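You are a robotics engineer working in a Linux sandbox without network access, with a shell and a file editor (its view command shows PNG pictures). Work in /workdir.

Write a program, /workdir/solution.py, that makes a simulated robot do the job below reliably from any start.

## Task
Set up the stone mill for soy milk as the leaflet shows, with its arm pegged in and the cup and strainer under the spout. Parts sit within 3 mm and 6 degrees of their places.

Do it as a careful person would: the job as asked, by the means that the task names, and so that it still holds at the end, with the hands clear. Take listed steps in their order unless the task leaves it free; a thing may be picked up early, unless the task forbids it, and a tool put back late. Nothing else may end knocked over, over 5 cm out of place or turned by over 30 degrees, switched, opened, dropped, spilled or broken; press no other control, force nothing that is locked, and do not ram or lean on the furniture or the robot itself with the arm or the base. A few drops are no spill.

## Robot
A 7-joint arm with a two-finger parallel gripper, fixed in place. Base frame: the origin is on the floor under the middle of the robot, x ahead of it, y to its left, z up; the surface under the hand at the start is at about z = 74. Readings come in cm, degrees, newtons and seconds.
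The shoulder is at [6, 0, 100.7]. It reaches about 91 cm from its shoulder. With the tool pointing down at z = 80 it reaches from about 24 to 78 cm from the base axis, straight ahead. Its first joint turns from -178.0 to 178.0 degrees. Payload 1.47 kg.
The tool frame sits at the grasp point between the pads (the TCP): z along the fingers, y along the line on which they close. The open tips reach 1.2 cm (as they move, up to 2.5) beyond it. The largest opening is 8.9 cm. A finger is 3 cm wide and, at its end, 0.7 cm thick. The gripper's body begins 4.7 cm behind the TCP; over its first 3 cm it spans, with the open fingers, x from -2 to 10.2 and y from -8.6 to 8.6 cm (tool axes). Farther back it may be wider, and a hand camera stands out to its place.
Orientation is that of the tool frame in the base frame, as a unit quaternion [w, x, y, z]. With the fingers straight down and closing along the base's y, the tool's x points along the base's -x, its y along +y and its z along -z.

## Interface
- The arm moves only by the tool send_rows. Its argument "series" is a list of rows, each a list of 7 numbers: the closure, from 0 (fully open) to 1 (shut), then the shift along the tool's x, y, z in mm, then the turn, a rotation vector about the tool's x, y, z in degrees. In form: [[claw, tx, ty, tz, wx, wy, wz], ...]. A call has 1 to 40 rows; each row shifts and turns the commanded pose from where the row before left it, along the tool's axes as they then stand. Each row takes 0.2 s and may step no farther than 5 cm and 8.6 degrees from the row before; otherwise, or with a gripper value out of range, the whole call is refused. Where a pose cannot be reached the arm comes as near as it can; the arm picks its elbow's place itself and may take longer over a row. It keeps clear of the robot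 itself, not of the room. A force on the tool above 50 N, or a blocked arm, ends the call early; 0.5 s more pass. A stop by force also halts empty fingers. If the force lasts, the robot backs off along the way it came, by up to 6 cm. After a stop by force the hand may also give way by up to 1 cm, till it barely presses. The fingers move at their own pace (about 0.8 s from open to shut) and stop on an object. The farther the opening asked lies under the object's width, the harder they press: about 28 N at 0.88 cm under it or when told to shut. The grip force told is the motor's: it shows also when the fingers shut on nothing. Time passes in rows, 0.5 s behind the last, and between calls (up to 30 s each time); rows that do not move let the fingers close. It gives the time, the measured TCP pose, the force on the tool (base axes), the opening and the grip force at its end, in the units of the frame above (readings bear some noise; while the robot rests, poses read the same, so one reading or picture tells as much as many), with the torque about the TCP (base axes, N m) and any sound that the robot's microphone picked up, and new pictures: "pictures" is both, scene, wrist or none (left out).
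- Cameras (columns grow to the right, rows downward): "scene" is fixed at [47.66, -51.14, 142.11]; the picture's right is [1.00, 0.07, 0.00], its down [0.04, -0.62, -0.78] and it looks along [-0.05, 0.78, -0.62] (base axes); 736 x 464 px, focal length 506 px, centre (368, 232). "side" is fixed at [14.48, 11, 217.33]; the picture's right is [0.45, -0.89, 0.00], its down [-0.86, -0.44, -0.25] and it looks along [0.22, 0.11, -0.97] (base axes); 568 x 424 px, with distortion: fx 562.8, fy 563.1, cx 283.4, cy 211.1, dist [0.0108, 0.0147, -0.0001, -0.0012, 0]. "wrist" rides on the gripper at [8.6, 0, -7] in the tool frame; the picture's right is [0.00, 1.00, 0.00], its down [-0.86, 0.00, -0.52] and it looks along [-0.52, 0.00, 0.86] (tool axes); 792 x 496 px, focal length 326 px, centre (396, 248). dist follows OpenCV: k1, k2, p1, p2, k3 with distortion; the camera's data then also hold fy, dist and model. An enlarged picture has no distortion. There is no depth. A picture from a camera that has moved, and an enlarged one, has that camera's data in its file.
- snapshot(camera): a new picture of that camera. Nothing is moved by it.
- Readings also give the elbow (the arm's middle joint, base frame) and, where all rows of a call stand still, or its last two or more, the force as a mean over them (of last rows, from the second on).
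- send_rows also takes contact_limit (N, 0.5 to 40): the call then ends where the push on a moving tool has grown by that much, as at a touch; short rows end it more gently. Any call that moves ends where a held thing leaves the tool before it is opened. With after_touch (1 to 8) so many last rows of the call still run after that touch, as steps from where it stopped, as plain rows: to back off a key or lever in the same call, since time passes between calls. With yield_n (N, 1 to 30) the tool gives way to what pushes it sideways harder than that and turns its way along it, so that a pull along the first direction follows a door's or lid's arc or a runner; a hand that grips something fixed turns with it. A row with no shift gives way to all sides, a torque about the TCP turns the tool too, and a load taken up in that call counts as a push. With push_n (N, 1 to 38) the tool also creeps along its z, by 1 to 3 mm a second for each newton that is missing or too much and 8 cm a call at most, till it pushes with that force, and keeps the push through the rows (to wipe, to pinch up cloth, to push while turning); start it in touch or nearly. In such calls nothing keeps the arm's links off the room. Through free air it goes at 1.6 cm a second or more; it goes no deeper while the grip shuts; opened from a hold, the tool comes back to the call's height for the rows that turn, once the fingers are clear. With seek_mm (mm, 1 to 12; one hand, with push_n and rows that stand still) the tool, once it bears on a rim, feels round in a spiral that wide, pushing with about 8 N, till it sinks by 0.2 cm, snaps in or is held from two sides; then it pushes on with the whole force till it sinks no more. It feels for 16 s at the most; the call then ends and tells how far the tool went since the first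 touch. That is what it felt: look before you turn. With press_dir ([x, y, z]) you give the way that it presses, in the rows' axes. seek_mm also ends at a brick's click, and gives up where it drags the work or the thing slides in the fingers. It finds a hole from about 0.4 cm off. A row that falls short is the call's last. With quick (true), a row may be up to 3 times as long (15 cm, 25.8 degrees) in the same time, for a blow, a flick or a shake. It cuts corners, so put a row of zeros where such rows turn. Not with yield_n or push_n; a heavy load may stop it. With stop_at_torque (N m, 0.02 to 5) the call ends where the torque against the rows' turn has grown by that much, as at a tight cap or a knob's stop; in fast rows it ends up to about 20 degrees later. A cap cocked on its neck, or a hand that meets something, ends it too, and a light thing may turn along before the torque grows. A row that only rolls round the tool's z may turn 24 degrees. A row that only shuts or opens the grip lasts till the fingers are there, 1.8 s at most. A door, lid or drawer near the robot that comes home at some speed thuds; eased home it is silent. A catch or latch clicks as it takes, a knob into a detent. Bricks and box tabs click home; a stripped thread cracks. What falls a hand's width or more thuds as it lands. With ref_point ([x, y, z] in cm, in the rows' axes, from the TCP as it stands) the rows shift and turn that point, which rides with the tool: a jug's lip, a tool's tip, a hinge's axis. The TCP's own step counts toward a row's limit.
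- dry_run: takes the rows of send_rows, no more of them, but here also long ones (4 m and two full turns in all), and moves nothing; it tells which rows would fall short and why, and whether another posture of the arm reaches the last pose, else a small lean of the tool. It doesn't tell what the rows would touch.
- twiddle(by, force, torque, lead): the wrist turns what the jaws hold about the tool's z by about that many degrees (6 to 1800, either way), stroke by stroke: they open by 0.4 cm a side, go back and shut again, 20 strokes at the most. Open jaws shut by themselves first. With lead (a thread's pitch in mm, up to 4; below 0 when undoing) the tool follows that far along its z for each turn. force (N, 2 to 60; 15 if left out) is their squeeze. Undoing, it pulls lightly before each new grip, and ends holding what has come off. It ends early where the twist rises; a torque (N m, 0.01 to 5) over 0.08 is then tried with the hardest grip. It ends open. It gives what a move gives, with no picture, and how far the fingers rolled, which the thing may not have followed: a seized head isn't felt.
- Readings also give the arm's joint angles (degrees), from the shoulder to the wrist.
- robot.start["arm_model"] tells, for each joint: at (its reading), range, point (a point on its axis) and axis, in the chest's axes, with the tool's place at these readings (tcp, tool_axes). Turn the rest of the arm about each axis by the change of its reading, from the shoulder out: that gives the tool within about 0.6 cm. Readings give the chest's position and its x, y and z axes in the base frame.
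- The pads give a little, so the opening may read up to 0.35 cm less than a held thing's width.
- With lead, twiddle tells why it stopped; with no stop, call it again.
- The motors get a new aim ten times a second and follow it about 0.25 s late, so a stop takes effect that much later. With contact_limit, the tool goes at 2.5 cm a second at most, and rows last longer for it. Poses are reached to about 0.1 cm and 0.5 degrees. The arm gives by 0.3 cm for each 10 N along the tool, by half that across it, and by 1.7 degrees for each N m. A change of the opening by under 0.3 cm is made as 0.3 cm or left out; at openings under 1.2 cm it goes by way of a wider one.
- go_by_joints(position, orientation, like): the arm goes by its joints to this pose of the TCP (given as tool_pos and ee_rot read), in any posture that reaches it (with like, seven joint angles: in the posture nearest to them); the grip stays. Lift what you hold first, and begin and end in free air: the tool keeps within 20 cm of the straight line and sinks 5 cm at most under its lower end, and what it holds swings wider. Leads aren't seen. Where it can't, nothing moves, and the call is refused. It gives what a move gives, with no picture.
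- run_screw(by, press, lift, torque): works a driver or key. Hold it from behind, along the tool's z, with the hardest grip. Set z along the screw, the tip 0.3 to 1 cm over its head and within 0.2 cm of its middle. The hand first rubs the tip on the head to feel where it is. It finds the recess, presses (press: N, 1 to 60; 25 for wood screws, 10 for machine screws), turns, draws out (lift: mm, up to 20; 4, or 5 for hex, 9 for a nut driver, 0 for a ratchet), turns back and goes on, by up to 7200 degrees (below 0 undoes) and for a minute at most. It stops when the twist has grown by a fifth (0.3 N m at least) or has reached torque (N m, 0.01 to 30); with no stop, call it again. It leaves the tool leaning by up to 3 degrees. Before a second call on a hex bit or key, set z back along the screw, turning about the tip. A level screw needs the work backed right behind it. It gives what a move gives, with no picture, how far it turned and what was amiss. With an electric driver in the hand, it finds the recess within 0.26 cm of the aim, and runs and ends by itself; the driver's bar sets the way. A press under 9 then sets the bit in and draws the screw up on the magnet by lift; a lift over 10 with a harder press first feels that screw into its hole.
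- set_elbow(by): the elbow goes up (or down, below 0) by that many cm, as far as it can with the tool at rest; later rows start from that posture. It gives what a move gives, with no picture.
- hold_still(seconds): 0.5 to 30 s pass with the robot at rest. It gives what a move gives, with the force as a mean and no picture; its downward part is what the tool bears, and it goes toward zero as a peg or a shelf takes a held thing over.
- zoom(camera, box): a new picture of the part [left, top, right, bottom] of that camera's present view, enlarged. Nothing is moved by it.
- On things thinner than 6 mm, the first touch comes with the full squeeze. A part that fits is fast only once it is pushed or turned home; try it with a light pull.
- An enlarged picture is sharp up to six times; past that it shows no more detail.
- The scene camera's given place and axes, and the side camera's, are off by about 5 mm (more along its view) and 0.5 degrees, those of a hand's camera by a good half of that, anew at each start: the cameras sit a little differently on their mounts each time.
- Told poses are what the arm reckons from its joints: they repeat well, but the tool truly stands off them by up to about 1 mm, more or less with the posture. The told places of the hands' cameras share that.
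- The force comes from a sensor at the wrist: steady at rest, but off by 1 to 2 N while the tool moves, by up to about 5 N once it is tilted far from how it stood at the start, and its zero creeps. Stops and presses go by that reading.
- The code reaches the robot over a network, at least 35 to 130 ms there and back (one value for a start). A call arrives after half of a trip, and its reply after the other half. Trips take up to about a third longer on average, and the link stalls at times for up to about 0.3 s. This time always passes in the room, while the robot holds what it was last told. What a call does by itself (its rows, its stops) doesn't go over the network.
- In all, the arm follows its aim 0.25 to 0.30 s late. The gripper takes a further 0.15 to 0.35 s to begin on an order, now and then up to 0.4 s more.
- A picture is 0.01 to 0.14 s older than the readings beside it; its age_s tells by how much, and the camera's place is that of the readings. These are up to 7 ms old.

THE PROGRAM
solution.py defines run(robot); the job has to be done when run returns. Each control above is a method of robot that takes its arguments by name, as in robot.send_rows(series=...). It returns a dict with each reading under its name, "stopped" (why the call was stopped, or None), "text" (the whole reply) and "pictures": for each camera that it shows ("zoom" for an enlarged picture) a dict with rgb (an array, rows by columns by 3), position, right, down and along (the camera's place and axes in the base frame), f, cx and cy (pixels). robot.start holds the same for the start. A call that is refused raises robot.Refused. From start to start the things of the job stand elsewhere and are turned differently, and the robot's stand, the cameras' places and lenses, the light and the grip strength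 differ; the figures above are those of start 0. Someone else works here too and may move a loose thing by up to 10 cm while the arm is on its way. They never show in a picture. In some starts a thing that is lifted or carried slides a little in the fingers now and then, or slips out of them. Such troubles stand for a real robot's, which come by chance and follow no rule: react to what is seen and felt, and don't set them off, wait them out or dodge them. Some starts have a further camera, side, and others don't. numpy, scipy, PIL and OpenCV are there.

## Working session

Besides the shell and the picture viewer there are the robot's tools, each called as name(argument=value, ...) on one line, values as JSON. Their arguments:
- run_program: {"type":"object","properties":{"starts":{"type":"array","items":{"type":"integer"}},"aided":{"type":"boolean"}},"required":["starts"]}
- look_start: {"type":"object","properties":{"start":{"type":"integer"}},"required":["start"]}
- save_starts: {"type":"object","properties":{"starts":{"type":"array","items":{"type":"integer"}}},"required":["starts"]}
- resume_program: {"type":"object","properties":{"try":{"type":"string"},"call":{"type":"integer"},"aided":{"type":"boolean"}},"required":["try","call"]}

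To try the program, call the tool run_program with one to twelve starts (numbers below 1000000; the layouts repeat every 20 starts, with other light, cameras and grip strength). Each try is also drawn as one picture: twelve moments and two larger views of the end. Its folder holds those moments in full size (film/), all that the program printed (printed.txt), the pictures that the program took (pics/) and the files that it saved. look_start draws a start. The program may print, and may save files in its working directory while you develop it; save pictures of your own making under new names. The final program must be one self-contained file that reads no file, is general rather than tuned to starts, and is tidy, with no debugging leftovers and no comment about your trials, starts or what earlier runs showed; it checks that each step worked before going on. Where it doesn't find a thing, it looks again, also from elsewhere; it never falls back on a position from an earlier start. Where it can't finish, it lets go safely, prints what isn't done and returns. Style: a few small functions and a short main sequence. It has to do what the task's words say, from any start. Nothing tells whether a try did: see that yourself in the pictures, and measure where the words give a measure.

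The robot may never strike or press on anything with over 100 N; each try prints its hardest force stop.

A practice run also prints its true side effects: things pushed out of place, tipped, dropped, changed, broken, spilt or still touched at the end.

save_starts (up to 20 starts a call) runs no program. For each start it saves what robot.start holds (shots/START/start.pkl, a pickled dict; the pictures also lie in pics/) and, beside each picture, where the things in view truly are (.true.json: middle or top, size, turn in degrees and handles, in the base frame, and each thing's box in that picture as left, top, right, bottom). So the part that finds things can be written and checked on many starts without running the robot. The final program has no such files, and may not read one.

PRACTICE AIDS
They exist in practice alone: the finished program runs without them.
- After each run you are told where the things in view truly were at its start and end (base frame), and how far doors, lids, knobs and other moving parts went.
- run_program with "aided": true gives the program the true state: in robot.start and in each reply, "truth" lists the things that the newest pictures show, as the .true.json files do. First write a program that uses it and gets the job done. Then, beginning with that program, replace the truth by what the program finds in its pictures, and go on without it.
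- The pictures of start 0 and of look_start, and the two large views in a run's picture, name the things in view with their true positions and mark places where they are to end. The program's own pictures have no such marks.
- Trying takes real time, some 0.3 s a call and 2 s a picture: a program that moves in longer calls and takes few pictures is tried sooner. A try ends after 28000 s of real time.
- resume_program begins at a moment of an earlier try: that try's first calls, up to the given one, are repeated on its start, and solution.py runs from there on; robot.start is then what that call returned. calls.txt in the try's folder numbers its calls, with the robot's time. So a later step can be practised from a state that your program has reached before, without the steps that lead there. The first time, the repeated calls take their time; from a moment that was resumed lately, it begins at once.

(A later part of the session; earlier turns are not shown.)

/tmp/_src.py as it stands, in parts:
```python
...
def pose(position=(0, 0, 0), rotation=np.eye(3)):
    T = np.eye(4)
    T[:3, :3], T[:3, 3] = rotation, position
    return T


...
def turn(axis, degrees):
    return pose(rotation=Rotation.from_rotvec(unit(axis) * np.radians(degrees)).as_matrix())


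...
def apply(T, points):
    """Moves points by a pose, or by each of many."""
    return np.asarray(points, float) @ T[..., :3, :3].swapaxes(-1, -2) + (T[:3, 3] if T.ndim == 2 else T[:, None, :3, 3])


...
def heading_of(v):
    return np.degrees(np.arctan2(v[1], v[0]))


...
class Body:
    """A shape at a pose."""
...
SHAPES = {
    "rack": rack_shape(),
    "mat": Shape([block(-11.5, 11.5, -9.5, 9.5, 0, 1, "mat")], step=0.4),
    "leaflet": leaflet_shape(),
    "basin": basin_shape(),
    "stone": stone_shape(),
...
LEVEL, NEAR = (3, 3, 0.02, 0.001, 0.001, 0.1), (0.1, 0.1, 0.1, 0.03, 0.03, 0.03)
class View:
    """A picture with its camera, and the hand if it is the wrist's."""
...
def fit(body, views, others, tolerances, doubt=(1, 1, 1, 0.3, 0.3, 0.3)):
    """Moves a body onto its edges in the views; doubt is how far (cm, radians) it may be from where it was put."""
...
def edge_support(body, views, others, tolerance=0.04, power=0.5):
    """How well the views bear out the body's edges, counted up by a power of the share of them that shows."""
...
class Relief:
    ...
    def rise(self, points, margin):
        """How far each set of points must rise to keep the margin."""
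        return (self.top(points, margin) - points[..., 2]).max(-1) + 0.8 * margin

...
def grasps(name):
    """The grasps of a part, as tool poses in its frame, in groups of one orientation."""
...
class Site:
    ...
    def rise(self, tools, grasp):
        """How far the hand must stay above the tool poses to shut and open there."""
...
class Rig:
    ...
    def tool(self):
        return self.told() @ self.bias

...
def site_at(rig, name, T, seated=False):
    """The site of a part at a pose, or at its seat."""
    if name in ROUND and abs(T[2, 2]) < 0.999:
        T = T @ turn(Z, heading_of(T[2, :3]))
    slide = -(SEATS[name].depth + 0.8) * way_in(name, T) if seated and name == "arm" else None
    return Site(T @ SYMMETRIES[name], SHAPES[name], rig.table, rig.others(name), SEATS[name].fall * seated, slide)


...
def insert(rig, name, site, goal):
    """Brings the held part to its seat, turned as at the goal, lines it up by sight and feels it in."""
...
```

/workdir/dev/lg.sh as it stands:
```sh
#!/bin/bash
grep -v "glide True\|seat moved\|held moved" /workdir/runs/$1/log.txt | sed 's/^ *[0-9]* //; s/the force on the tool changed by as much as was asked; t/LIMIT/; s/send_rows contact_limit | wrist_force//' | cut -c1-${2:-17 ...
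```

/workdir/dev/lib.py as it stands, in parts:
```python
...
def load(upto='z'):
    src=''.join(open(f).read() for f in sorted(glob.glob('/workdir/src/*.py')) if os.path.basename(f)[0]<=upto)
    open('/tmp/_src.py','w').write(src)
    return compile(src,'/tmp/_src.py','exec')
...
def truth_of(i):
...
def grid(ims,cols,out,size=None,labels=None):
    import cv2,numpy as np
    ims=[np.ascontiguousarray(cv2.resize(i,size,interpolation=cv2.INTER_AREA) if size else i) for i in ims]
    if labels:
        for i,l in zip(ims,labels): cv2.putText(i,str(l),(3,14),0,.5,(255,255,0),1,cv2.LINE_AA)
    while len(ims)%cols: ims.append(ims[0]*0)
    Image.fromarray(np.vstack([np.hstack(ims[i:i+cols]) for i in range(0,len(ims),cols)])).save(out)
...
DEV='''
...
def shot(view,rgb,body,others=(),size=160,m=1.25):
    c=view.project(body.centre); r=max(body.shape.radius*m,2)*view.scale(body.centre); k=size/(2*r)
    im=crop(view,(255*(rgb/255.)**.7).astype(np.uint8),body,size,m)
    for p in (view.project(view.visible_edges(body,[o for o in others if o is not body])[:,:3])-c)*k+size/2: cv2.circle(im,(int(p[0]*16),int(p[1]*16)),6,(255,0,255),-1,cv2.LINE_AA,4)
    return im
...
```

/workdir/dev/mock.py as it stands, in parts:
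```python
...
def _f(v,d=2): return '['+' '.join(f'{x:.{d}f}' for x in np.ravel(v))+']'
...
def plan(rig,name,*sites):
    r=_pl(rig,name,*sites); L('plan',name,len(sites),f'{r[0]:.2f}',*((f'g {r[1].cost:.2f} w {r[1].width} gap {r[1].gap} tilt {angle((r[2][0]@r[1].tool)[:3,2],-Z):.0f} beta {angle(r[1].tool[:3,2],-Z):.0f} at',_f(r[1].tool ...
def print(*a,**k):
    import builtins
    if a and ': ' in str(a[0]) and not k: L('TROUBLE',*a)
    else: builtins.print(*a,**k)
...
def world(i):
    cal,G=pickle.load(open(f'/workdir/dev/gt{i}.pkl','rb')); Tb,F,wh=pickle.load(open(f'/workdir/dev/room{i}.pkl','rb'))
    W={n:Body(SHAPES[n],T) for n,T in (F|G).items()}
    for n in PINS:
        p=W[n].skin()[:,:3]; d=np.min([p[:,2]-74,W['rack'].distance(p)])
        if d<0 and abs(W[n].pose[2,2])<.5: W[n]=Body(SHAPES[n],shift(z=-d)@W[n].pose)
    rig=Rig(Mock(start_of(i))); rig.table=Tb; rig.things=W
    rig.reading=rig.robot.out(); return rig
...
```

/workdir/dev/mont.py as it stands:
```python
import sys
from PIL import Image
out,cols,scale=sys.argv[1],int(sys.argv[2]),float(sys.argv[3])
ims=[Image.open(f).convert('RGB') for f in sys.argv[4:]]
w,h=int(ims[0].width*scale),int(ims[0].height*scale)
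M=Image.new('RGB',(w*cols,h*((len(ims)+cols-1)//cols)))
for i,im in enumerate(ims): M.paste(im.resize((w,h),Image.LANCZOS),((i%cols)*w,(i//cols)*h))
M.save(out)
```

View /tmp/m.png

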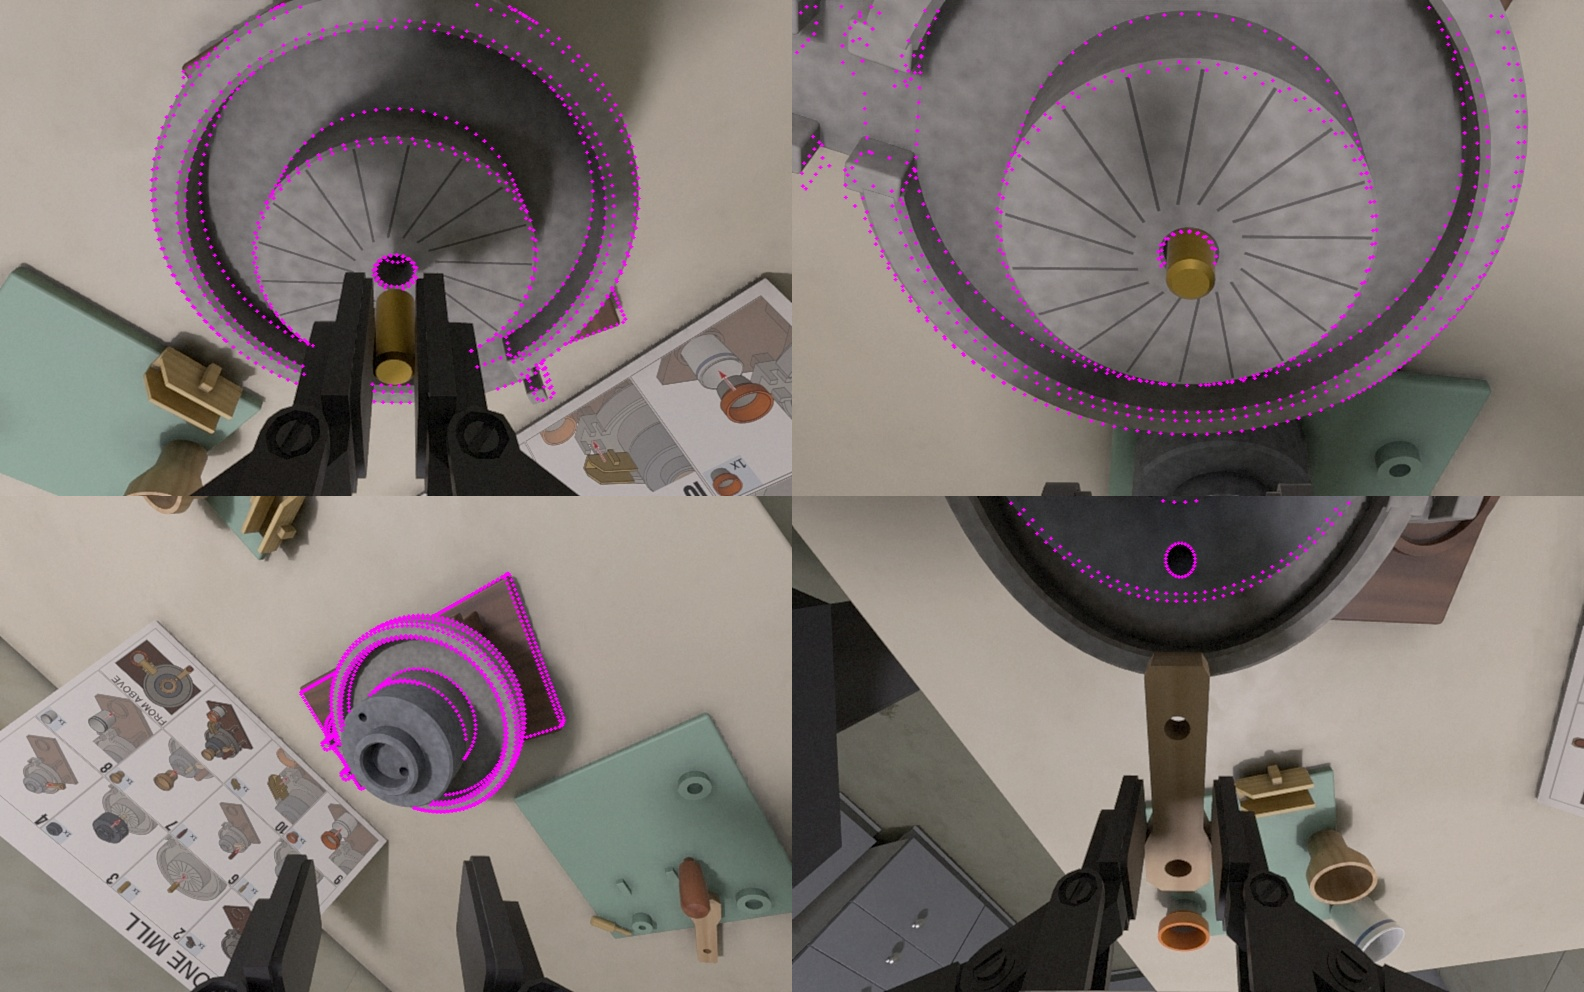

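```bash
cd /workdir && dev/lg.sh 013_start17 | grep -v "grip \|glide False" | sed -n '/===== stone/,$p' | head -110
```

```text
c83 ===== stone
c92 seen stone True col 0.87 edge 0.69 [29.64 61.02 77.40] tilt 0.1 yaw -134.6 | truth[29.6 60.9 77.5] 0 -135.0
c92 plan stone 2 1.47 g 1.27 w 5.2 gap 0.8 tilt 0 beta 0 at [-0.17 0.65 5.94]
c92 take_hold stone
c96  seen stone True col 0.87 edge 0.71 [29.67 60.99 77.41] tilt 0.1 yaw -134.6 | truth[29.6 60.9 77.5] 0 -135.0
c100 insert stone
c105  seen stone True col 0.86 edge 0.67 [53.90 44.11 91.03] tilt 0.1 yaw 166.5 | truth[53.9 44.0 91.1] 0 167.0
c107  seen basin True col 0.86 edge 0.80 [52.82 39.80 79.86] tilt 0.1 yaw -103.5 | truth[52.8 39.6 79.9] 0 -104.0
c110  seen stone True col 0.86 edge 0.66 [53.86 44.01 90.41] tilt 0.1 yaw 166.5 | truth[53.8 43.9 90.5] 0 167.0
c113  ! : [0.1, 0.2, -4.4] | stopped in row 18: LIMIT |
c126 seen stone True col 0.84 edge 0.69 [53.92 44.08 88.23] tilt 0.2 yaw 167.1 | truth[53.8 43.9 88.3] 0 167.0
c126 seen basin True col 0.66 edge 0.77 [52.85 39.77 79.86] tilt 0.1 yaw -103.6 | truth[52.8 39.6 79.9] 0 -104.0
c126 seated stone True [0.14 0.69]  [-0.04 -0.10 -0.09]
c126 ===== arm
c134 seen arm True col 0.85 edge 0.79 [21.22 66.97 76.16] tilt 28.6 yaw 45.3 | truth[21.2 66.8 76.2] 28 45.0
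c134 plan arm 2 4.21 g 3.00 w 1.8 gap 0.8 tilt 32 beta 165 at [4.32 0.00 -3.02]
c134 take_hold arm
c140  seen arm True col 0.84 edge 0.89 [21.25 66.92 76.19] tilt 151.4 yaw 45.3 | truth[21.2 66.8 76.2] 28 45.0
c144 insert arm
c153  seen arm True col 0.85 edge 0.91 [43.39 46.64 89.20] tilt 178.9 yaw 166.6 | truth[43.3 46.5 89.2] 1 167.0
c155  seen stone True col 0.89 edge 0.70 [53.90 44.08 88.23] tilt 0.2 yaw 167.1 | truth[53.8 43.9 88.3] 0 167.0
c158  seen arm True col 0.84 edge 0.90 [43.89 46.45 87.70] tilt 179.8 yaw 167.1 | truth[43.8 46.3 87.7] 0 167.0
c162  square_up
c174 seen arm True col 0.90 edge 0.89 [47.52 45.61 87.68] tilt 178.6 yaw 166.7 | truth[47.4 45.5 87.7] 1 167.0
c174 seen stone True col 0.65 edge 0.73 [54.05 44.03 88.24] tilt 0.2 yaw 166.9 | truth[54.0 43.9 88.3] 0 167.0
c174 seated arm True [0.12 1.30] swivel -0.38 [0.07 -0.06 -0.08]
c174 ===== peg
c183 seen peg True col 0.92 edge 0.84 [14.88 60.81 75.55] tilt 90.2 yaw -0.5 | truth[14.9 60.7 75.6] 90 0.0
c183 plan peg 2 3.41 g 1.40 w 1.2 gap 0.8 tilt 0 beta 90 at [2.07 -0.00 4.04]
c183 take_hold peg
c188  seen peg True col 0.90 edge 0.89 [14.88 60.83 75.54] tilt 90.2 yaw -90.5 | truth[14.9 60.7 75.6] 90 0.0
c192 insert peg
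c200  seen peg False col -0.78 edge 0.40 [49.99 44.93 94.62] tilt 20.5 yaw 151.5 | truth[50.4 44.8 93.1] 0 46.0
c200  TROUBLE it has slipped
c200 recover peg
c200  set_down
c208   seen peg True col 0.82 edge 0.87 [14.85 61.14 77.48] tilt 90.1 yaw -141.4 | truth[14.8 61.0 77.6] 90 0.0
c210   ! : [0.0, 0.1, 0.9] | stopped in row 18: LIMIT |
c213  survey_mill
c225   swing off: from [34 2 9 96 -2 75 -28] asked [50 1 -1 97 -8 74 -75] got [36 1 13 97 -8 74 -75]
c226   swing off: from [36 1 13 97 -8 74 -75] asked [56 -0 0 99 -14 73 -121] got [39 -0 17 99 -13 73 -121]
c228   seen basin True col 0.71 edge 0.64 [52.85 39.80 79.89] tilt 0.1 yaw -103.6 | truth[52.8 39.6 79.9] 0 -104.0
c228   seen arm True col 0.91 edge 0.81 [47.52 45.64 87.73] tilt 178.6 yaw 166.8 | truth[47.4 45.5 87.7] 1 167.0
c228   seated arm True [0.11 1.23] swivel -0.38 [0.07 -0.07 -0.05]
c237 seen peg True col 0.93 edge 0.89 [14.92 60.82 75.55] tilt 90.2 yaw -37.3 | truth[14.9 60.7 75.6] 90 -1.0
c237 plan peg 2 3.66 g 1.40 w 1.2 gap 0.8 tilt 0 beta 90 at [2.07 -0.00 4.04]
c237 take_hold peg
c242  seen peg True col 0.89 edge 0.89 [14.92 60.82 75.56] tilt 90.2 yaw -90.9 | truth[14.9 60.7 75.6] 90 -1.0
c246 insert peg
c254  seen peg False col -0.77 edge 0.69 [49.27 45.27 94.29] tilt 10.9 yaw 152.3 | truth[50.4 44.8 93.2] 0 47.0
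c254  TROUBLE it has slipped
c254 recover peg
c254  set_down
c262   seen peg True col 0.80 edge 0.86 [14.96 60.96 77.55] tilt 90.1 yaw -114.6 | truth[14.9 60.8 77.6] 90 -1.0
c264   ! : [0.1, 0.0, 1.9] | stopped in row 18: LIMIT |
c267  survey_mill
c279   swing off: from [35 2 8 95 -2 75 -28] asked [50 1 -1 97 -8 74 -75] got [37 1 12 97 -8 74 -75]
c280   swing off: from [37 1 12 97 -8 74 -75] asked [56 -0 0 99 -14 73 -121] got [40 -0 16 99 -14 73 -121]
c282   seen basin True col 0.70 edge 0.64 [52.85 39.79 79.90] tilt 0.1 yaw -103.5 | truth[52.8 39.6 79.9] 0 -104.0
c282   seen arm True col 0.91 edge 0.83 [47.52 45.64 87.74] tilt 178.6 yaw 166.7 | truth[47.4 45.5 87.7] 1 167.0
c282   seated arm True [0.11 1.30] swivel -0.43 [0.06 -0.07 -0.05]
c282  survey_parts
c283   swing off: from [40 -0 16 99 -14 73 -121] asked [59 5 12 96 -12 68 -85] got [48 5 24 96 -14 68 -84]
c290   find handle 1.61 [24.6 49.7 78.7]
c290   find peg 1.76 [15.0 60.8 75.5]
c300 seen peg True col 0.92 edge 0.86 [14.93 60.78 75.55] tilt 90.2 yaw -1.2 | truth[14.9 60.7 75.6] 90 -1.0
c300 plan peg 2 4.18 g 1.40 w 1.2 gap 0.8 tilt 0 beta 90 at [2.07 -0.00 4.04]
c300 take_hold peg
c306  seen peg True col 0.90 edge 0.90 [14.92 60.79 75.56] tilt 90.2 yaw -91.2 | truth[14.9 60.7 75.6] 90 -1.0
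c310 insert peg
c318  seen peg False col -0.74 edge 0.42 [49.72 45.12 93.97] tilt 5.1 yaw 152.3 | truth[50.3 44.9 93.1] 1 50.0
c318  TROUBLE it has slipped
c318 recover peg
c318  set_down
c326   seen peg True col 0.80 edge 0.87 [14.93 61.02 77.60] tilt 89.4 yaw 91.2 | truth[14.9 60.9 77.7] 90 -1.0
c328   ! : [0.2, 0.1, 0.9] | stopped in row 20: LIMIT |
c331  survey_mill
c344   seen basin True col 0.78 edge 0.65 [52.85 39.78 79.91] tilt 0.1 yaw -103.5 | truth[52.8 39.6 79.9] 0 -104.0
c344   seen arm True col 0.89 edge 0.84 [47.52 45.63 87.74] tilt 178.5 yaw 166.8 | truth[47.4 45.5 87.7] 1 167.0
c344   seated arm True [0.11 1.38] swivel -0.46 [0.06 -0.08 -0.06]
c344  survey_parts
c352   find handle 1.55 [24.6 49.8 78.7]
c352   find peg 1.67 [15.0 60.8 75.7]
c361 seen peg True col 0.91 edge 0.90 [14.96 60.79 75.57] tilt 90.0 yaw -1.2 | truth[14.9 60.7 75.6] 90 -1.0
c361 plan peg 2 3.88 g 1.40 w 1.2 gap 0.8 tilt 0 beta 90 at [2.07 -0.00 4.04]
c361 take_hold peg
c366  seen peg True col 0.90 edge 0.89 [14.97 60.82 75.56] tilt 90.0 yaw 88.8 | truth[14.9 60.7 75.6] 90 -1.0
c370 insert peg
c378  seen peg False col 0.00 edge 0.00 [50.44 44.88 93.27] tilt 0.1 yaw 166.6 | truth[50.4 44.8 93.3] 0 59.0
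c378  TROUBLE it has slipped
c378 recover peg
c378  set_down
c386   seen peg True col 0.82 edge 0.87 [15.03 60.99 77.61] tilt 90.1 yaw -165.7 | truth[15.0 60.9 77.6] 90 -1.0
c388   ! : [0.1, 0.1, 0.8] | stopped in row 19: LIMIT |
c391  survey_mill
c403   seen basin True col 0.76 edge 0.65 [52.85 39.79 79.92] tilt 0.1 yaw -103.5 | truth[52.8 39.6 79.9] 0 -104.0
c403   seen arm True col 0.90 edge 0.84 [47.53 45.65 87.71] tilt 178.4 yaw 166.8 | truth[47.4 45.5 87.7] 1 167.0
c403   seated arm True [0.15 1.41] swivel -0.51 [0.06 -0.09 -0.10]
c403  survey_parts
c410   find handle 1.61 [24.6 49.8 78.7]
c410   find peg 1.72 [15.0 60.9 75.6]
c417 seen peg True col 0.91 edge 0.82 [14.95 60.84 75.67] tilt 90.2 yaw -1.2 | truth[14.9 60.7 75.6] 90 -1.0
c417 plan peg 2 3.96 g 1.40 w 1.2 gap 0.8 tilt 0 beta 90 at [2.07 -0.00 4.04]
c417 take_hold peg
c423  seen peg True col 0.90 edge 0.89 [14.93 60.89 75.63] tilt 90.2 yaw -91.2 | truth[14.9 60.7 75.6] 90 -1.0
c427 insert peg
c435  seen peg False col 0.00 edge 0.00 [50.35 44.98 93.20] tilt 0.3 yaw 166.8 | truth[50.3 44.9 93.2] 0 62.0
c435  TROUBLE it has slipped
c435 recover peg
c435  set_down
```

```bash
cd /workdir && cat > dev/brief.sh <<'EOF'
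#!/bin/bash
for r in "$@"; do echo "#### $r"; /workdir/dev/lg.sh $r 150 | grep "TROUBLE\|seated\|False col\|seek\|REFUSED\|TRUTH\|park\|adjust\|Error\|swing off\|wide\|left\|heard" | grep -v "seated \(pivot\|stone\|peg\|hopper\|cup\|strainer\|spout\|arm\) True \[0.[01]"; done
EOF
chmod +x dev/brief.sh; dev/brief.sh 013_start0 013_start1 013_start10; dev/lg.sh 013_start13 | grep -n "spout\|slipped\|TRUTH" | head -20
```

```text
#### 013_start0
c74  ! send_rows push_n seek_mm | wrist_force: [-0.1, 0.0, 0.9] | mean force: [-2.02, -0.9, 5.29] | the tool went since the first touch: [-0.16, -0.07
c180 seated arm False [0.24 0.93] swivel -0.02 [0.14 0.11 -0.16]
c180 adjust arm
c297 seated handle True [0.02 1.67] swivel -0.60 [0.02 0.01 0.01]
c482 seated spout True [0.22 0.71]  [-0.01 -0.04 0.22]
c498  seated handle True [0.09 1.09] swivel 0.08 [0.04 0.02 -0.07]
c498  seated strainer False [0.26 0.45]  [-0.11 0.21 0.11]
c519  swing off: from [27 -5 -8 104 15 77 107] asked [52 -2 -4 105 -13 77 72] got [40 -2 8 105 -13 76 72]
c520  swing off: from [40 -2 8 105 -13 76 72] asked [77 2 -0 106 -41 76 37] got [54 2 23 106 -41 77 37]
c522  seated handle True [0.08 0.23] swivel 0.32 [0.01 0.05 0.08]
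c522  seated spout True [0.21 0.82]  [0.07 0.05 0.19]
#### 013_start1
c166  ! send_rows push_n seek_mm | wrist_force: [-4.1, 5.1, -1.6] | mean force: [-3.42, 6.72, 0.07] | the tool went since the first touch: [0.31, -0.1
c179  ! send_rows push_n seek_mm | wrist_force: [-3.0, 4.4, -2.1] | mean force: [-3.2, 6.86, 0.12] | the tool went since the first touch: [0.24, -0.14
c184  seen stone False col -0.19 edge 0.68 [47.88 -11.39 88.23] tilt 0.3 yaw 116.5 | truth[47.9 -11.4 88.3] 0 113.0
c184  TROUBLE its seat has moved
c210 swing off: from [-41 -2 -12 99 18 99 123] asked [2 -0 -6 113 7 77 129] got [-16 -0 11 113 7 77 129]
c245  ! send_rows push_n seek_mm | wrist_force: [-2.6, 5.9, -1.4] | mean force: [-3.23, 7.05, -0.02] | the tool went since the first touch: [0.23, -0.
c250  seen stone False col -0.25 edge 0.59 [47.84 -11.43 88.26] tilt 0.1 yaw 116.1 | truth[47.9 -11.4 88.3] 0 109.0
c250  TROUBLE its seat has moved
c291 swing off: from [33 4 9 123 -6 62 -21] asked [49 -2 1 131 -20 54 -72] got [36 -2 15 132 -19 54 -72]
c320  ! send_rows push_n seek_mm | wrist_force: [-4.4, 8.3, 1.6] | mean force: [-3.4, 7.11, -0.29] | the tool went since the first touch: [0.0, -0.2, 
c325  seen stone False col -0.41 edge 0.49 [47.85 -11.41 88.26] tilt 0.1 yaw 115.5 | truth[47.9 -11.5 88.3] 0 107.0
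c325  TROUBLE its seat has moved
c349   swing off: from [-36 -11 -1 107 11 88 40] asked [-52 -2 -1 101 23 90 -6] got [-40 -3 -12 102 23 89 -5]
c351   seated stone True [0.20 0.78]  [-0.18 0.04 -0.08]
c394  ! send_rows push_n seek_mm | wrist_force: [-2.5, 8.3, -1.3] | mean force: [-3.84, 6.79, -0.43] | the tool went since the first touch: [-0.04, -0
c407  ! send_rows push_n seek_mm | wrist_force: [-3.9, 6.8, -0.3] | mean force: [-4.07, 6.62, -0.47] | the tool went since the first touch: [0.01, -0.
c431 seated arm True [0.20 1.25] swivel 0.45 [0.03 0.07 -0.18]
c530 seated handle True [0.12 0.19] swivel 0.36 [0.01 -0.02 -0.11]
c723  seated handle True [0.15 0.20] swivel 0.07 [0.01 0.00 -0.14]
#### 013_start10
c161  seen stone False col 0.00 edge 0.00 [45.69 46.22 88.33] tilt 1.6 yaw -60.5 | truth[45.8 46.3 88.3] 0 -61.0
c161  TROUBLE its seat has moved
c217  TRUTH MOVED pivot [45.7, 46.3, 85.6] 2 -> [45.7, 46.3, 85.6] 7
c217  ! send_rows push_n seek_mm | wrist_force: [5.1, -6.1, 1.3] | mean force: [3.97, -6.57, 0.46] | the tool went since the first touch: [-0.2, 0.11,
c230  ! send_rows push_n seek_mm | wrist_force: [4.7, -6.3, -1.4] | mean force: [3.75, -6.87, 0.29] | the tool went since the first touch: [-0.32, 0.0
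c243  ! send_rows push_n seek_mm | wrist_force: [5.1, -5.8, 1.2] | mean force: [3.6, -6.94, 0.57] | the tool went since the first touch: [-0.23, 0.11,
c244  TROUBLE it does not go in
c305  seen stone False col 0.00 edge 0.00 [45.51 46.30 88.30] tilt 0.3 yaw -61.6 | truth[45.6 46.4 88.3] 0 -70.0
c305  TROUBLE its seat has moved
c330   seated stone True [0.22 0.15]  [-0.18 -0.03 -0.12]
c371  ! send_rows push_n seek_mm | wrist_force: [4.1, -8.4, 1.8] | mean force: [3.5, -7.14, -0.02] | the tool went since the first touch: [0.09, 0.23,
c384  ! send_rows push_n seek_mm | wrist_force: [0.8, -1.3, 0.7] | mean force: [3.59, -5.63, 0.08] | the tool went since the first touch: [-1.67, 2.43
c452 park handle
c526 seated handle True [0.12 1.99] swivel 0.15 [0.10 -0.07 0.05]
c717  seated handle True [0.11 1.69] swivel 0.20 [0.11 0.00 -0.02]
13:c53  find spout 1.51 [57.6 26.8 76.3]
78:c213  TRUTH MOVED pivot [40.5, 42.7, 85.7] 7 -> [40.6, 42.7, 85.6] 1
230:c588  TROUBLE it has slipped out
248:c651  seen spout True col 0.89 edge 0.85 [57.47 26.76 76.19] tilt 0.2 yaw -139.1 | truth[57.3 26.8 76.2] 0 -139.0
249:c651  park spout
250:c651   plan spout 2 2.01 g 0.75 w 2.6 gap 0.8 tilt 15 beta 15 at [2.26 0.00 3.03]
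251:c651   take_hold spout
253:c656    seen spout True col 0.92 edge 0.83 [57.47 26.74 76.22] tilt 0.2 yaw -139.0 | truth[57.3 26.8 76.2] 0 -139.0
256:c664    seen spout True col 0.92 edge 0.84 [55.30 18.73 78.36] tilt 0.6 yaw -159.6 | truth[55.1 18.8 78.4] 1 -159.0
264:c688  seen spout True col 0.92 edge 0.76 [55.13 18.67 76.26] tilt 0.7 yaw -159.7 | truth[55.0 18.8 76.2] 0 -159.0
265:c688  park spout
266:c688   plan spout 2 2.26 g 0.75 w 2.6 gap 0.8 tilt 14 beta 15 at [2.26 0.00 3.03]
267:c688   take_hold spout
269:c692    seen spout True col 0.92 edge 0.83 [55.17 18.68 76.24] tilt 0.6 yaw -159.6 | truth[55.0 18.8 76.2] 0 -159.0
272:c700    seen spout True col 0.91 edge 0.84 [55.24 18.65 78.31] tilt 0.2 yaw -159.6 | truth[55.1 18.7 78.3] 1 -159.0
280:c723  seen spout True col 0.88 edge 0.84 [55.13 18.72 76.22] tilt 0.3 yaw -159.3 | truth[54.9 18.8 76.2] 0 -159.0
281:c723  park spout
282:c723   plan spout 2 2.40 g 0.71 w 2.6 gap 0.8 tilt 0 beta 0 at [2.38 0.00 2.80]
283:c723   take_hold spout
285:c727    seen spout True col 0.93 edge 0.84 [55.13 18.72 76.23] tilt 0.2 yaw -159.3 | truth[54.9 18.8 76.2] 0 -159.0
```

```bash
cd /workdir/runs; python3 ../dev/mont.py /tmp/m.png 3 0.62 013_start17/o200_peg.jpg 013_start17/o254_peg.jpg 013_start17/o378_peg.jpg 013_start10/o161_stone.jpg 013_start1/o184_stone.jpg 013_start13/o384_arm.jpg; cd ..; dev/lg.sh 013_start13 200 | sed -n '/^c56[0-9]/,/^c64/p' | head -40; dev/lg.sh 013_start17 | grep -v "grip \|glide False" | tail -22
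```

```text
c564  seen arm True col 0.86 edge 0.88 [45.10 32.75 89.19] tilt 178.2 yaw -66.1 | truth[45.0 32.9 89.1] 3 -66.0
c566  seen stone True col 0.80 edge 0.50 [40.67 42.83 88.28] tilt 0.5 yaw -65.5 | truth[40.4 42.9 88.3] 0 -55.0
c569  seen arm True col 0.87 edge 0.90 [45.01 33.51 87.75] tilt 178.8 yaw -65.7 | truth[44.8 33.7 87.7] 2 -65.0
c572  ! : [-0.1, -1.0, 0.4] | stopped in row 7: LIMITh |
c573  glide False miss [11.9 -25.5 0.3] [-0.4 -0.0 0.2] F [-0.2 -0.8 0.4]
c574  ! send_rows push_n seek_mm | wrist_force: [2.8, -7.7, -0.5] | mean force: [2.82, -7.19, 0.47] | the tool went since the first touch: [-0.21, 0.55, 0.17] |
c577  seen arm True col 0.89 edge 0.91 [45.09 32.77 87.67] tilt 177.3 yaw -64.2 | truth[44.9 32.9 87.6] 3 -64.0
c579  seen stone True col 0.65 edge 0.51 [40.69 42.84 88.27] tilt 0.5 yaw -65.3 | truth[40.4 42.9 88.3] 0 -56.0
c582  seen arm True col 0.89 edge 0.91 [45.00 33.41 87.76] tilt 179.7 yaw -65.2 | truth[44.8 33.6 87.7] 0 -65.0
c585  ! : [0.1, -0.9, 0.0] | stopped in row 7: LIMITh |
c586  glide False miss [12.0 -24.9 0.6] [-0.4 0.1 0.0] F [0.0 -0.8 0.2]
c587  ! send_rows push_n seek_mm | wrist_force: [0.1, -0.2, 0.2] | mean force: [2.72, -6.58, 0.47] | the tool went since the first touch: [-0.46, 0.99, -0.28] | stopped in row 3: the held thing left t
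c588  TROUBLE it has slipped out
c588 recover arm
c588  survey_mill
c606   seen basin True col 0.72 edge 0.54 [44.69 44.49 79.91] tilt 0.1 yaw 24.6 | truth[44.5 44.6 79.9] 0 25.0
c606   seen stone True col 0.82 edge 0.55 [40.64 42.83 88.27] tilt 0.4 yaw -65.4 | truth[40.4 42.9 88.3] 0 -56.0
c606   seated stone True [0.18 0.38]  [-0.17 -0.01 -0.08]
c606  survey_parts
c614   find arm 0.73 [38.6 53.3 84.6]
c614   find handle 1.52 [16.0 58.1 78.7]
c614   find peg 1.74 [20.9 69.8 75.7]
c625 seen arm False col -0.67 edge 0.12 [44.65 35.15 74.58] tilt 169.0 yaw 115.6 | truth[42.3 26.1 75.2] 90 102.0
c625 find arm 0.86 [42.4 26.0 75.2]
c625 survey_parts
c634  find arm 1.44 [42.4 26.0 75.2]
c640 seen arm True col 0.93 edge 0.76 [42.42 26.07 75.10] tilt 89.8 yaw 101.7 | truth[42.3 26.1 75.2] 90 102.0
c681 recover peg
c681  set_down
c689   seen peg True col 0.78 edge 0.87 [14.90 61.24 77.66] tilt 90.6 yaw -121.5 | truth[14.9 61.1 77.7] 90 -2.0
c691   ! : [0.2, -0.4, 0.7] | stopped in row 20: LIMIT |
c694  survey_mill
c708   seen basin True col 0.77 edge 0.63 [52.85 39.79 79.93] tilt 0.0 yaw -103.6 | truth[52.8 39.6 79.9] 0 -104.0
c708   seen arm True col 0.92 edge 0.81 [47.51 45.63 87.74] tilt 178.5 yaw 166.7 | truth[47.4 45.5 87.7] 1 167.0
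c708   seated arm True [0.13 1.39] swivel -0.40 [0.07 -0.06 -0.08]
c708  survey_parts
c715   find handle 1.55 [24.6 49.8 78.5]
c715   find peg 1.75 [15.1 61.0 75.7]
c728 seen peg True col 0.93 edge 0.88 [15.06 61.00 75.56] tilt 90.1 yaw -2.8 | truth[15.0 60.9 75.6] 90 -3.0
c728 plan peg 2 4.70 g 1.54 w 1.2 gap 0.8 tilt 0 beta 90 at [2.07 -0.00 4.36]
c728 take_hold peg
c733  seen peg True col 0.93 edge 0.89 [15.04 60.99 75.56] tilt 90.2 yaw -92.8 | truth[15.0 60.9 75.6] 90 -3.0
c737 insert peg
c746  seen peg True col 0.88 edge 0.83 [50.43 44.88 93.16] tilt 0.2 yaw 151.8 | truth[50.4 44.8 93.1] 0 47.0
c748  seen stone True col 0.50 edge 0.77 [54.04 44.01 88.31] tilt 0.1 yaw 167.0 | truth[54.0 43.9 88.3] 0 167.0
c751  seen peg True col 0.86 edge 0.84 [50.44 44.90 92.45] tilt 0.2 yaw 151.8 | truth[50.4 44.8 92.4] 0 47.0
c754  ! : [1.1, -0.5, 1.7] | stopped in row 25: LIMIT |
c757 TROUBLE the peg could not be put in place
c758 end 1295.5 cpu 280 MB 233
```

View /tmp/m.png

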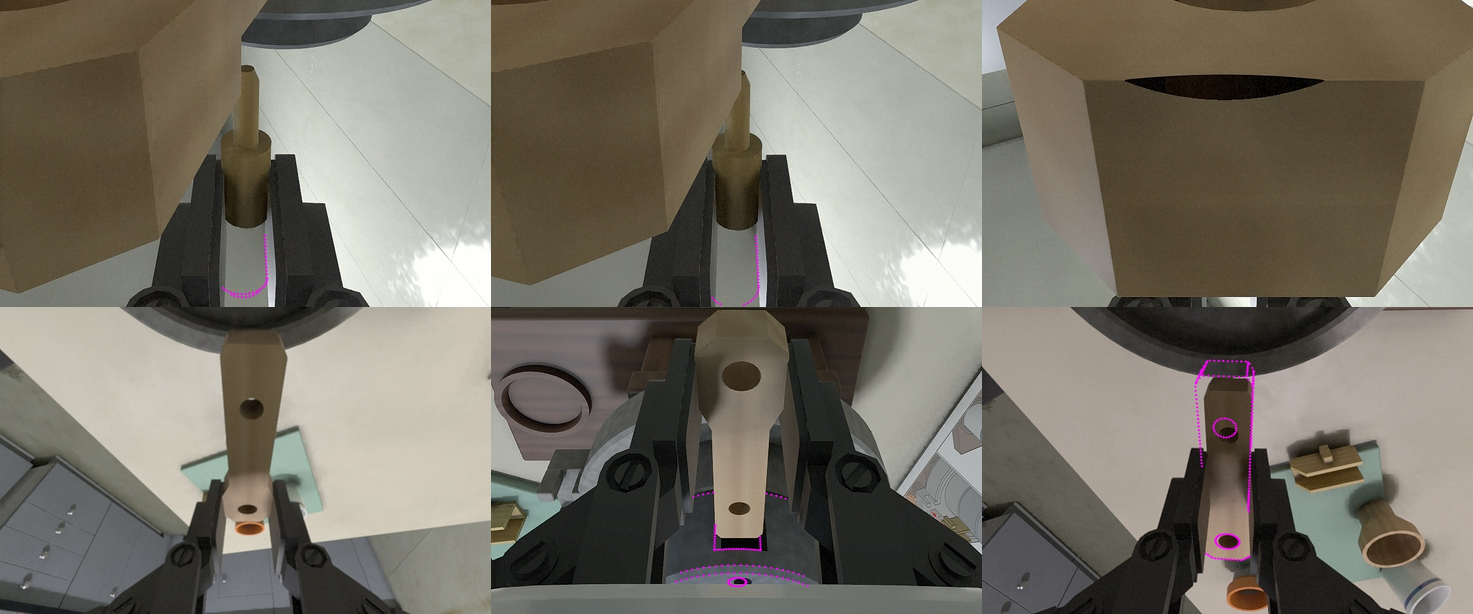

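```bash
cd /workdir
cat > dev/t7.py <<'EOF'
import sys; sys.path.insert(0,'/workdir/dev')
exec(open('/workdir/dev/mock.py').read().split("if __name__")[0])
for r in (0,1,2,10,13,17):
    st=pickle.load(open(f'/workdir/runs/013_start{r}/state_pivot.pkl','rb')); print(r,'yaw',round(heading_of(st['things']['basin'][:3,0]),2),truth_of(r)['basin']['yaw'],flush=True)
st=pickle.load(open('/workdir/runs/013_start2/state_pivot.pkl','rb'))
rig=world(2); G=rig.things; rig.table=st['table']; rig.things={k:Body(SHAPES[k],T) for k,T in st['things'].items()}
v=pickle.load(open('/workdir/runs/013_start2/v087_pivot.pkl','rb')); rig.things['pivot']=Body(SHAPES['pivot'],v['pose'])
for W in G,rig.things:
    print(_f(W['rack'].pose[:3,3]),heading_of(W['rack'].pose[:3,0]),_f(apply(W['rack'].back,apply(W['pivot'].pose,[(0,0,0),(0,0,2.8)]))),flush=True)
del rig.things['handle']
s=site_at(rig,'pivot',rig.things['pivot'].pose)
print(plan(rig,'pivot',s)[0],flush=True)
for g in grasps('pivot')[-2]: print(round(g.cost,2),g.width,_f(g.tool[:3,3]),_f(np.sort(s.rise(s.poses@g.tool,g._replace(gap=.45)))[:3]),flush=True)
EOF
python3 dev/t7.py | head -40; python3 dev/mont.py /tmp/m.png 2 0.7 runs/013_start2/o083_pivot.jpg runs/013_start2/o087_pivot.jpg || ls runs/013_start2 | head -20
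```

```text
0 yaw 76.84 77.0
1 yaw -153.01 -153.0
2 yaw 62.43 63.0
10 yaw 28.22 28.0
13 yaw 26.55 25.0
17 yaw -103.6 -104.0
[24.48 51.67 74.00] -51.210105477583745 [-8.33 10.11 0.61 -5.55 10.45 0.61]
[24.54 51.71 74.00] -51.5186955984471 [-8.43 9.97 0.57 -5.68 10.47 0.63]
30
1.02 2.8 [-0.16 1.29 1.40] [1.39 1.39 1.49]
1.02 2.8 [0.16 1.29 1.40] [1.23 1.40 1.44]
1.03 2.8 [0.48 1.29 1.40] [1.25 1.27 1.28]
1.03 2.8 [-0.48 1.29 1.40] [1.11 1.34 1.36]
1.06 2.8 [-0.48 1.44 1.40] [1.04 1.26 1.26]
1.06 2.8 [-0.16 1.44 1.40] [1.26 1.32 1.34]
1.06 2.8 [0.16 1.44 1.40] [1.10 1.23 1.26]
1.06 2.8 [0.48 1.44 1.40] [1.12 1.18 1.31]
1.11 2.8 [-0.48 1.59 1.40] [0.97 0.99 1.12]
1.11 2.8 [-0.16 1.59 1.40] [1.13 1.20 1.25]
1.11 2.8 [0.16 1.59 1.40] [0.97 1.12 1.12]
1.11 2.8 [0.48 1.59 1.40] [0.81 1.03 1.23]
1.12 2.8 [-0.80 1.29 1.40] [0.84 0.96 1.06]
1.12 2.8 [0.80 1.29 1.40] [0.97 1.05 1.19]
1.12 2.8 [-0.80 1.44 1.40] [0.76 0.85 0.98]
1.12 2.8 [0.80 1.44 1.40] [0.95 1.00 1.12]
1.13 2.8 [-0.80 1.59 1.40] [0.68 0.69 0.75]
1.13 2.8 [0.80 1.59 1.40] [0.84 1.00 1.04]
1.19 2.8 [-0.80 1.74 1.40] [0.61 0.65 0.84]
1.19 2.8 [-0.48 1.74 1.40] [0.95 0.96 0.97]
1.19 2.8 [-0.16 1.74 1.40] [1.00 1.02 1.05]
1.19 2.8 [0.16 1.74 1.40] [0.84 0.97 1.01]
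1.19 2.8 [0.48 1.74 1.40] [0.68 0.79 0.89]
1.19 2.8 [0.80 1.74 1.40] [0.71 0.73 0.97]
1.31 2.8 [-0.80 1.89 1.40] [0.45 0.61 0.76]
1.31 2.8 [-0.48 1.89 1.40] [0.77 0.83 0.83]
1.31 2.8 [-0.16 1.89 1.40] [0.75 0.87 0.91]
1.31 2.8 [0.16 1.89 1.40] [0.71 0.83 0.86]
1.31 2.8 [0.48 1.89 1.40] [0.55 0.68 0.74]
1.31 2.8 [0.80 1.89 1.40] [0.58 0.83 0.89]
1.37 2.8 [-1.12 1.29 1.40] [0.56 0.73 0.79]
calls.txt
film
film.png
log.txt
o042_pivot.jpg
o047_pivot.jpg
o050_handle.jpg
o056_handle.jpg
o060_handle.jpg
o070_handle.jpg
o081_pivot.jpg
o087_pivot.jpg
o090_stone.jpg
o095_stone.jpg
o099_stone.jpg
o107_stone.jpg
o115_pivot.jpg
o119_pivot.jpg
o122_peg.jpg
o126_peg.jpgTraceback (most recent call last):
  File "/workdir/dev/t7.py", line 13, in <module>
    for g in grasps('pivot')[-2]: print(round(g.cost,2),g.width,_f(g.tool[:3,3]),_f(np.sort(s.rise(s.poses@g.tool,g._replace(gap=.45)))[:3]),flush=True)
                                  ~~~~~^^^^^^^^^^^^^^^^^^^^^^^^^^^^^^^^^^^^^^^^^^^^^^^^^^^^^^^^^^^^^^^^^^^^^^^^^^^^^^^^^^^^^^^^^^^^^^^^^^^^^^^^^^^^^^^^^
  File "<string>", line 55, in print
BrokenPipeError: [Errno 32] Broken pipe
Exception ignored on flushing sys.stdout:
BrokenPipeError: [Errno 32] Broken pipe
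Traceback (most recent call last):
  File "/workdir/dev/mont.py", line 4, in <module>
    ims=[Image.open(f).convert('RGB') for f in sys.argv[4:]]
         ~~~~~~~~~~^^^
FileNotFoundError: [Errno 2] No such file or directory: 'runs/013_start2/o083_pivot.jpg'
```

```bash
cd /workdir && python3 dev/mont.py /tmp/m.png 2 0.7 runs/013_start2/o081_pivot.jpg runs/013_start2/o087_pivot.jpg
```

```text
(no output)
```

View /tmp/m.png

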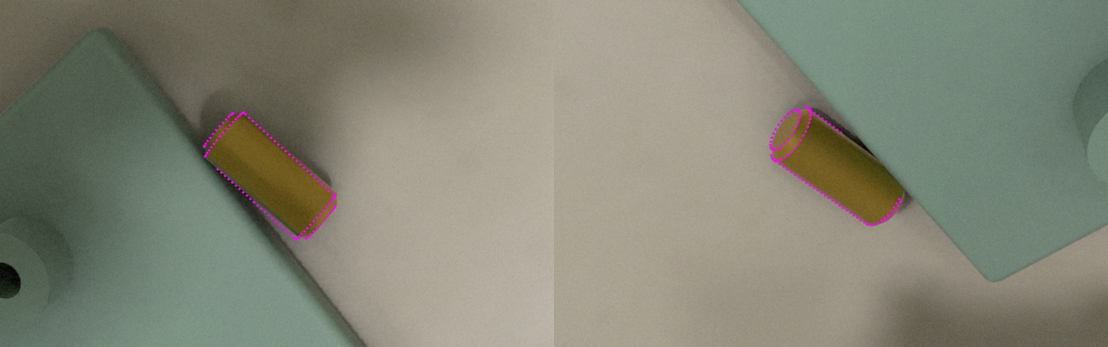

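```bash
cd /workdir && cat >> dev/lib.py <<'EOF'
DEV+='''
def load_v(path):
    d=pickle.load(open(path,'rb')); V=[]
    for pic,w in d['views']:
        pic=dict(pic,rgb=cv2.imdecode(pic['rgb'],1)); v=View(pic,d['mounting'],w,d['white']); v.rgb=pic['rgb']; V.append(v)
    return Body(SHAPES[d['name']],d['pose']),V,[Body(SHAPES[n],T) for n,T in d['others']]
def _f(v,d=2): return '['+' '.join(f'{x:.{d}f}' for x in np.ravel(v))+']'
'''
EOF
cat > dev/t8.py <<'EOF'
import sys; sys.path.insert(0,'/workdir/dev')
from lib import *
exec(load('z')); exec(DEV)
for f in ['013_start13/v241_basin','013_start13/v336_basin','013_start2/v'][:2]:
    b,V,O=load_v(f'runs/{f}.pkl'); h=heading_of(b.pose[:3,0])
    print(f,round(h,2))
    for y in np.arange(22,28.1,.5):
        c=Body(b.shape,b.pose@turn(Z,y-h)); g=fit(c,V,O,(.3,.2,.1,.07,.05),LEVEL)
        print(y,f'{edge_support(c,V,O,power=0):.3f} -> {heading_of(g.pose[:3,0]):.2f} {edge_support(g,V,O,power=0):.3f}',_f(g.pose[:3,3]))
b,V,O=load_v('runs/013_start13/v336_basin.pkl')
grid([shot(v,v.rgb,b,O,700,1.0) for v in V[:2]],2,'/tmp/m.png')
EOF
python3 dev/t8.py
```

```text
013_start13/v241_basin 25.99
22.0 0.475 -> 21.92 0.475 [40.78 42.63 74.00]
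22.5 0.475 -> 23.13 0.488 [40.77 42.63 74.00]
23.0 0.481 -> 24.45 0.569 [40.77 42.63 74.00]
23.5 0.503 -> 24.48 0.568 [40.77 42.62 74.00]
24.0 0.543 -> 24.48 0.569 [40.77 42.62 74.00]
24.5 0.568 -> 24.49 0.569 [40.77 42.62 74.00]
25.0 0.539 -> 24.49 0.569 [40.77 42.62 74.00]
25.5 0.511 -> 24.51 0.569 [40.77 42.62 74.00]
26.0 0.505 -> 24.93 0.549 [40.77 42.62 74.00]
26.5 0.495 -> 25.94 0.506 [40.77 42.63 74.00]
27.0 0.479 -> 26.06 0.505 [40.77 42.63 74.00]
27.5 0.467 -> 26.66 0.489 [40.78 42.63 74.00]
28.0 0.464 -> 27.85 0.465 [40.78 42.63 74.00]
013_start13/v336_basin 24.56
22.0 0.474 -> 22.41 0.481 [40.74 42.64 73.99]
22.5 0.481 -> 22.68 0.482 [40.74 42.64 73.99]
23.0 0.488 -> 24.40 0.581 [40.74 42.65 74.00]
23.5 0.507 -> 24.45 0.583 [40.74 42.65 74.00]
24.0 0.549 -> 24.46 0.582 [40.74 42.65 74.00]
24.5 0.580 -> 24.50 0.578 [40.75 42.65 74.00]
25.0 0.549 -> 24.51 0.578 [40.75 42.65 74.00]
25.5 0.517 -> 24.52 0.577 [40.75 42.65 74.00]
26.0 0.499 -> 24.65 0.573 [40.75 42.64 74.00]
26.5 0.489 -> 25.58 0.514 [40.75 42.65 73.99]
27.0 0.478 -> 26.49 0.488 [40.74 42.64 73.99]
27.5 0.469 -> 26.79 0.483 [40.74 42.64 73.99]
28.0 0.464 -> 27.99 0.464 [40.74 42.64 73.99]
```

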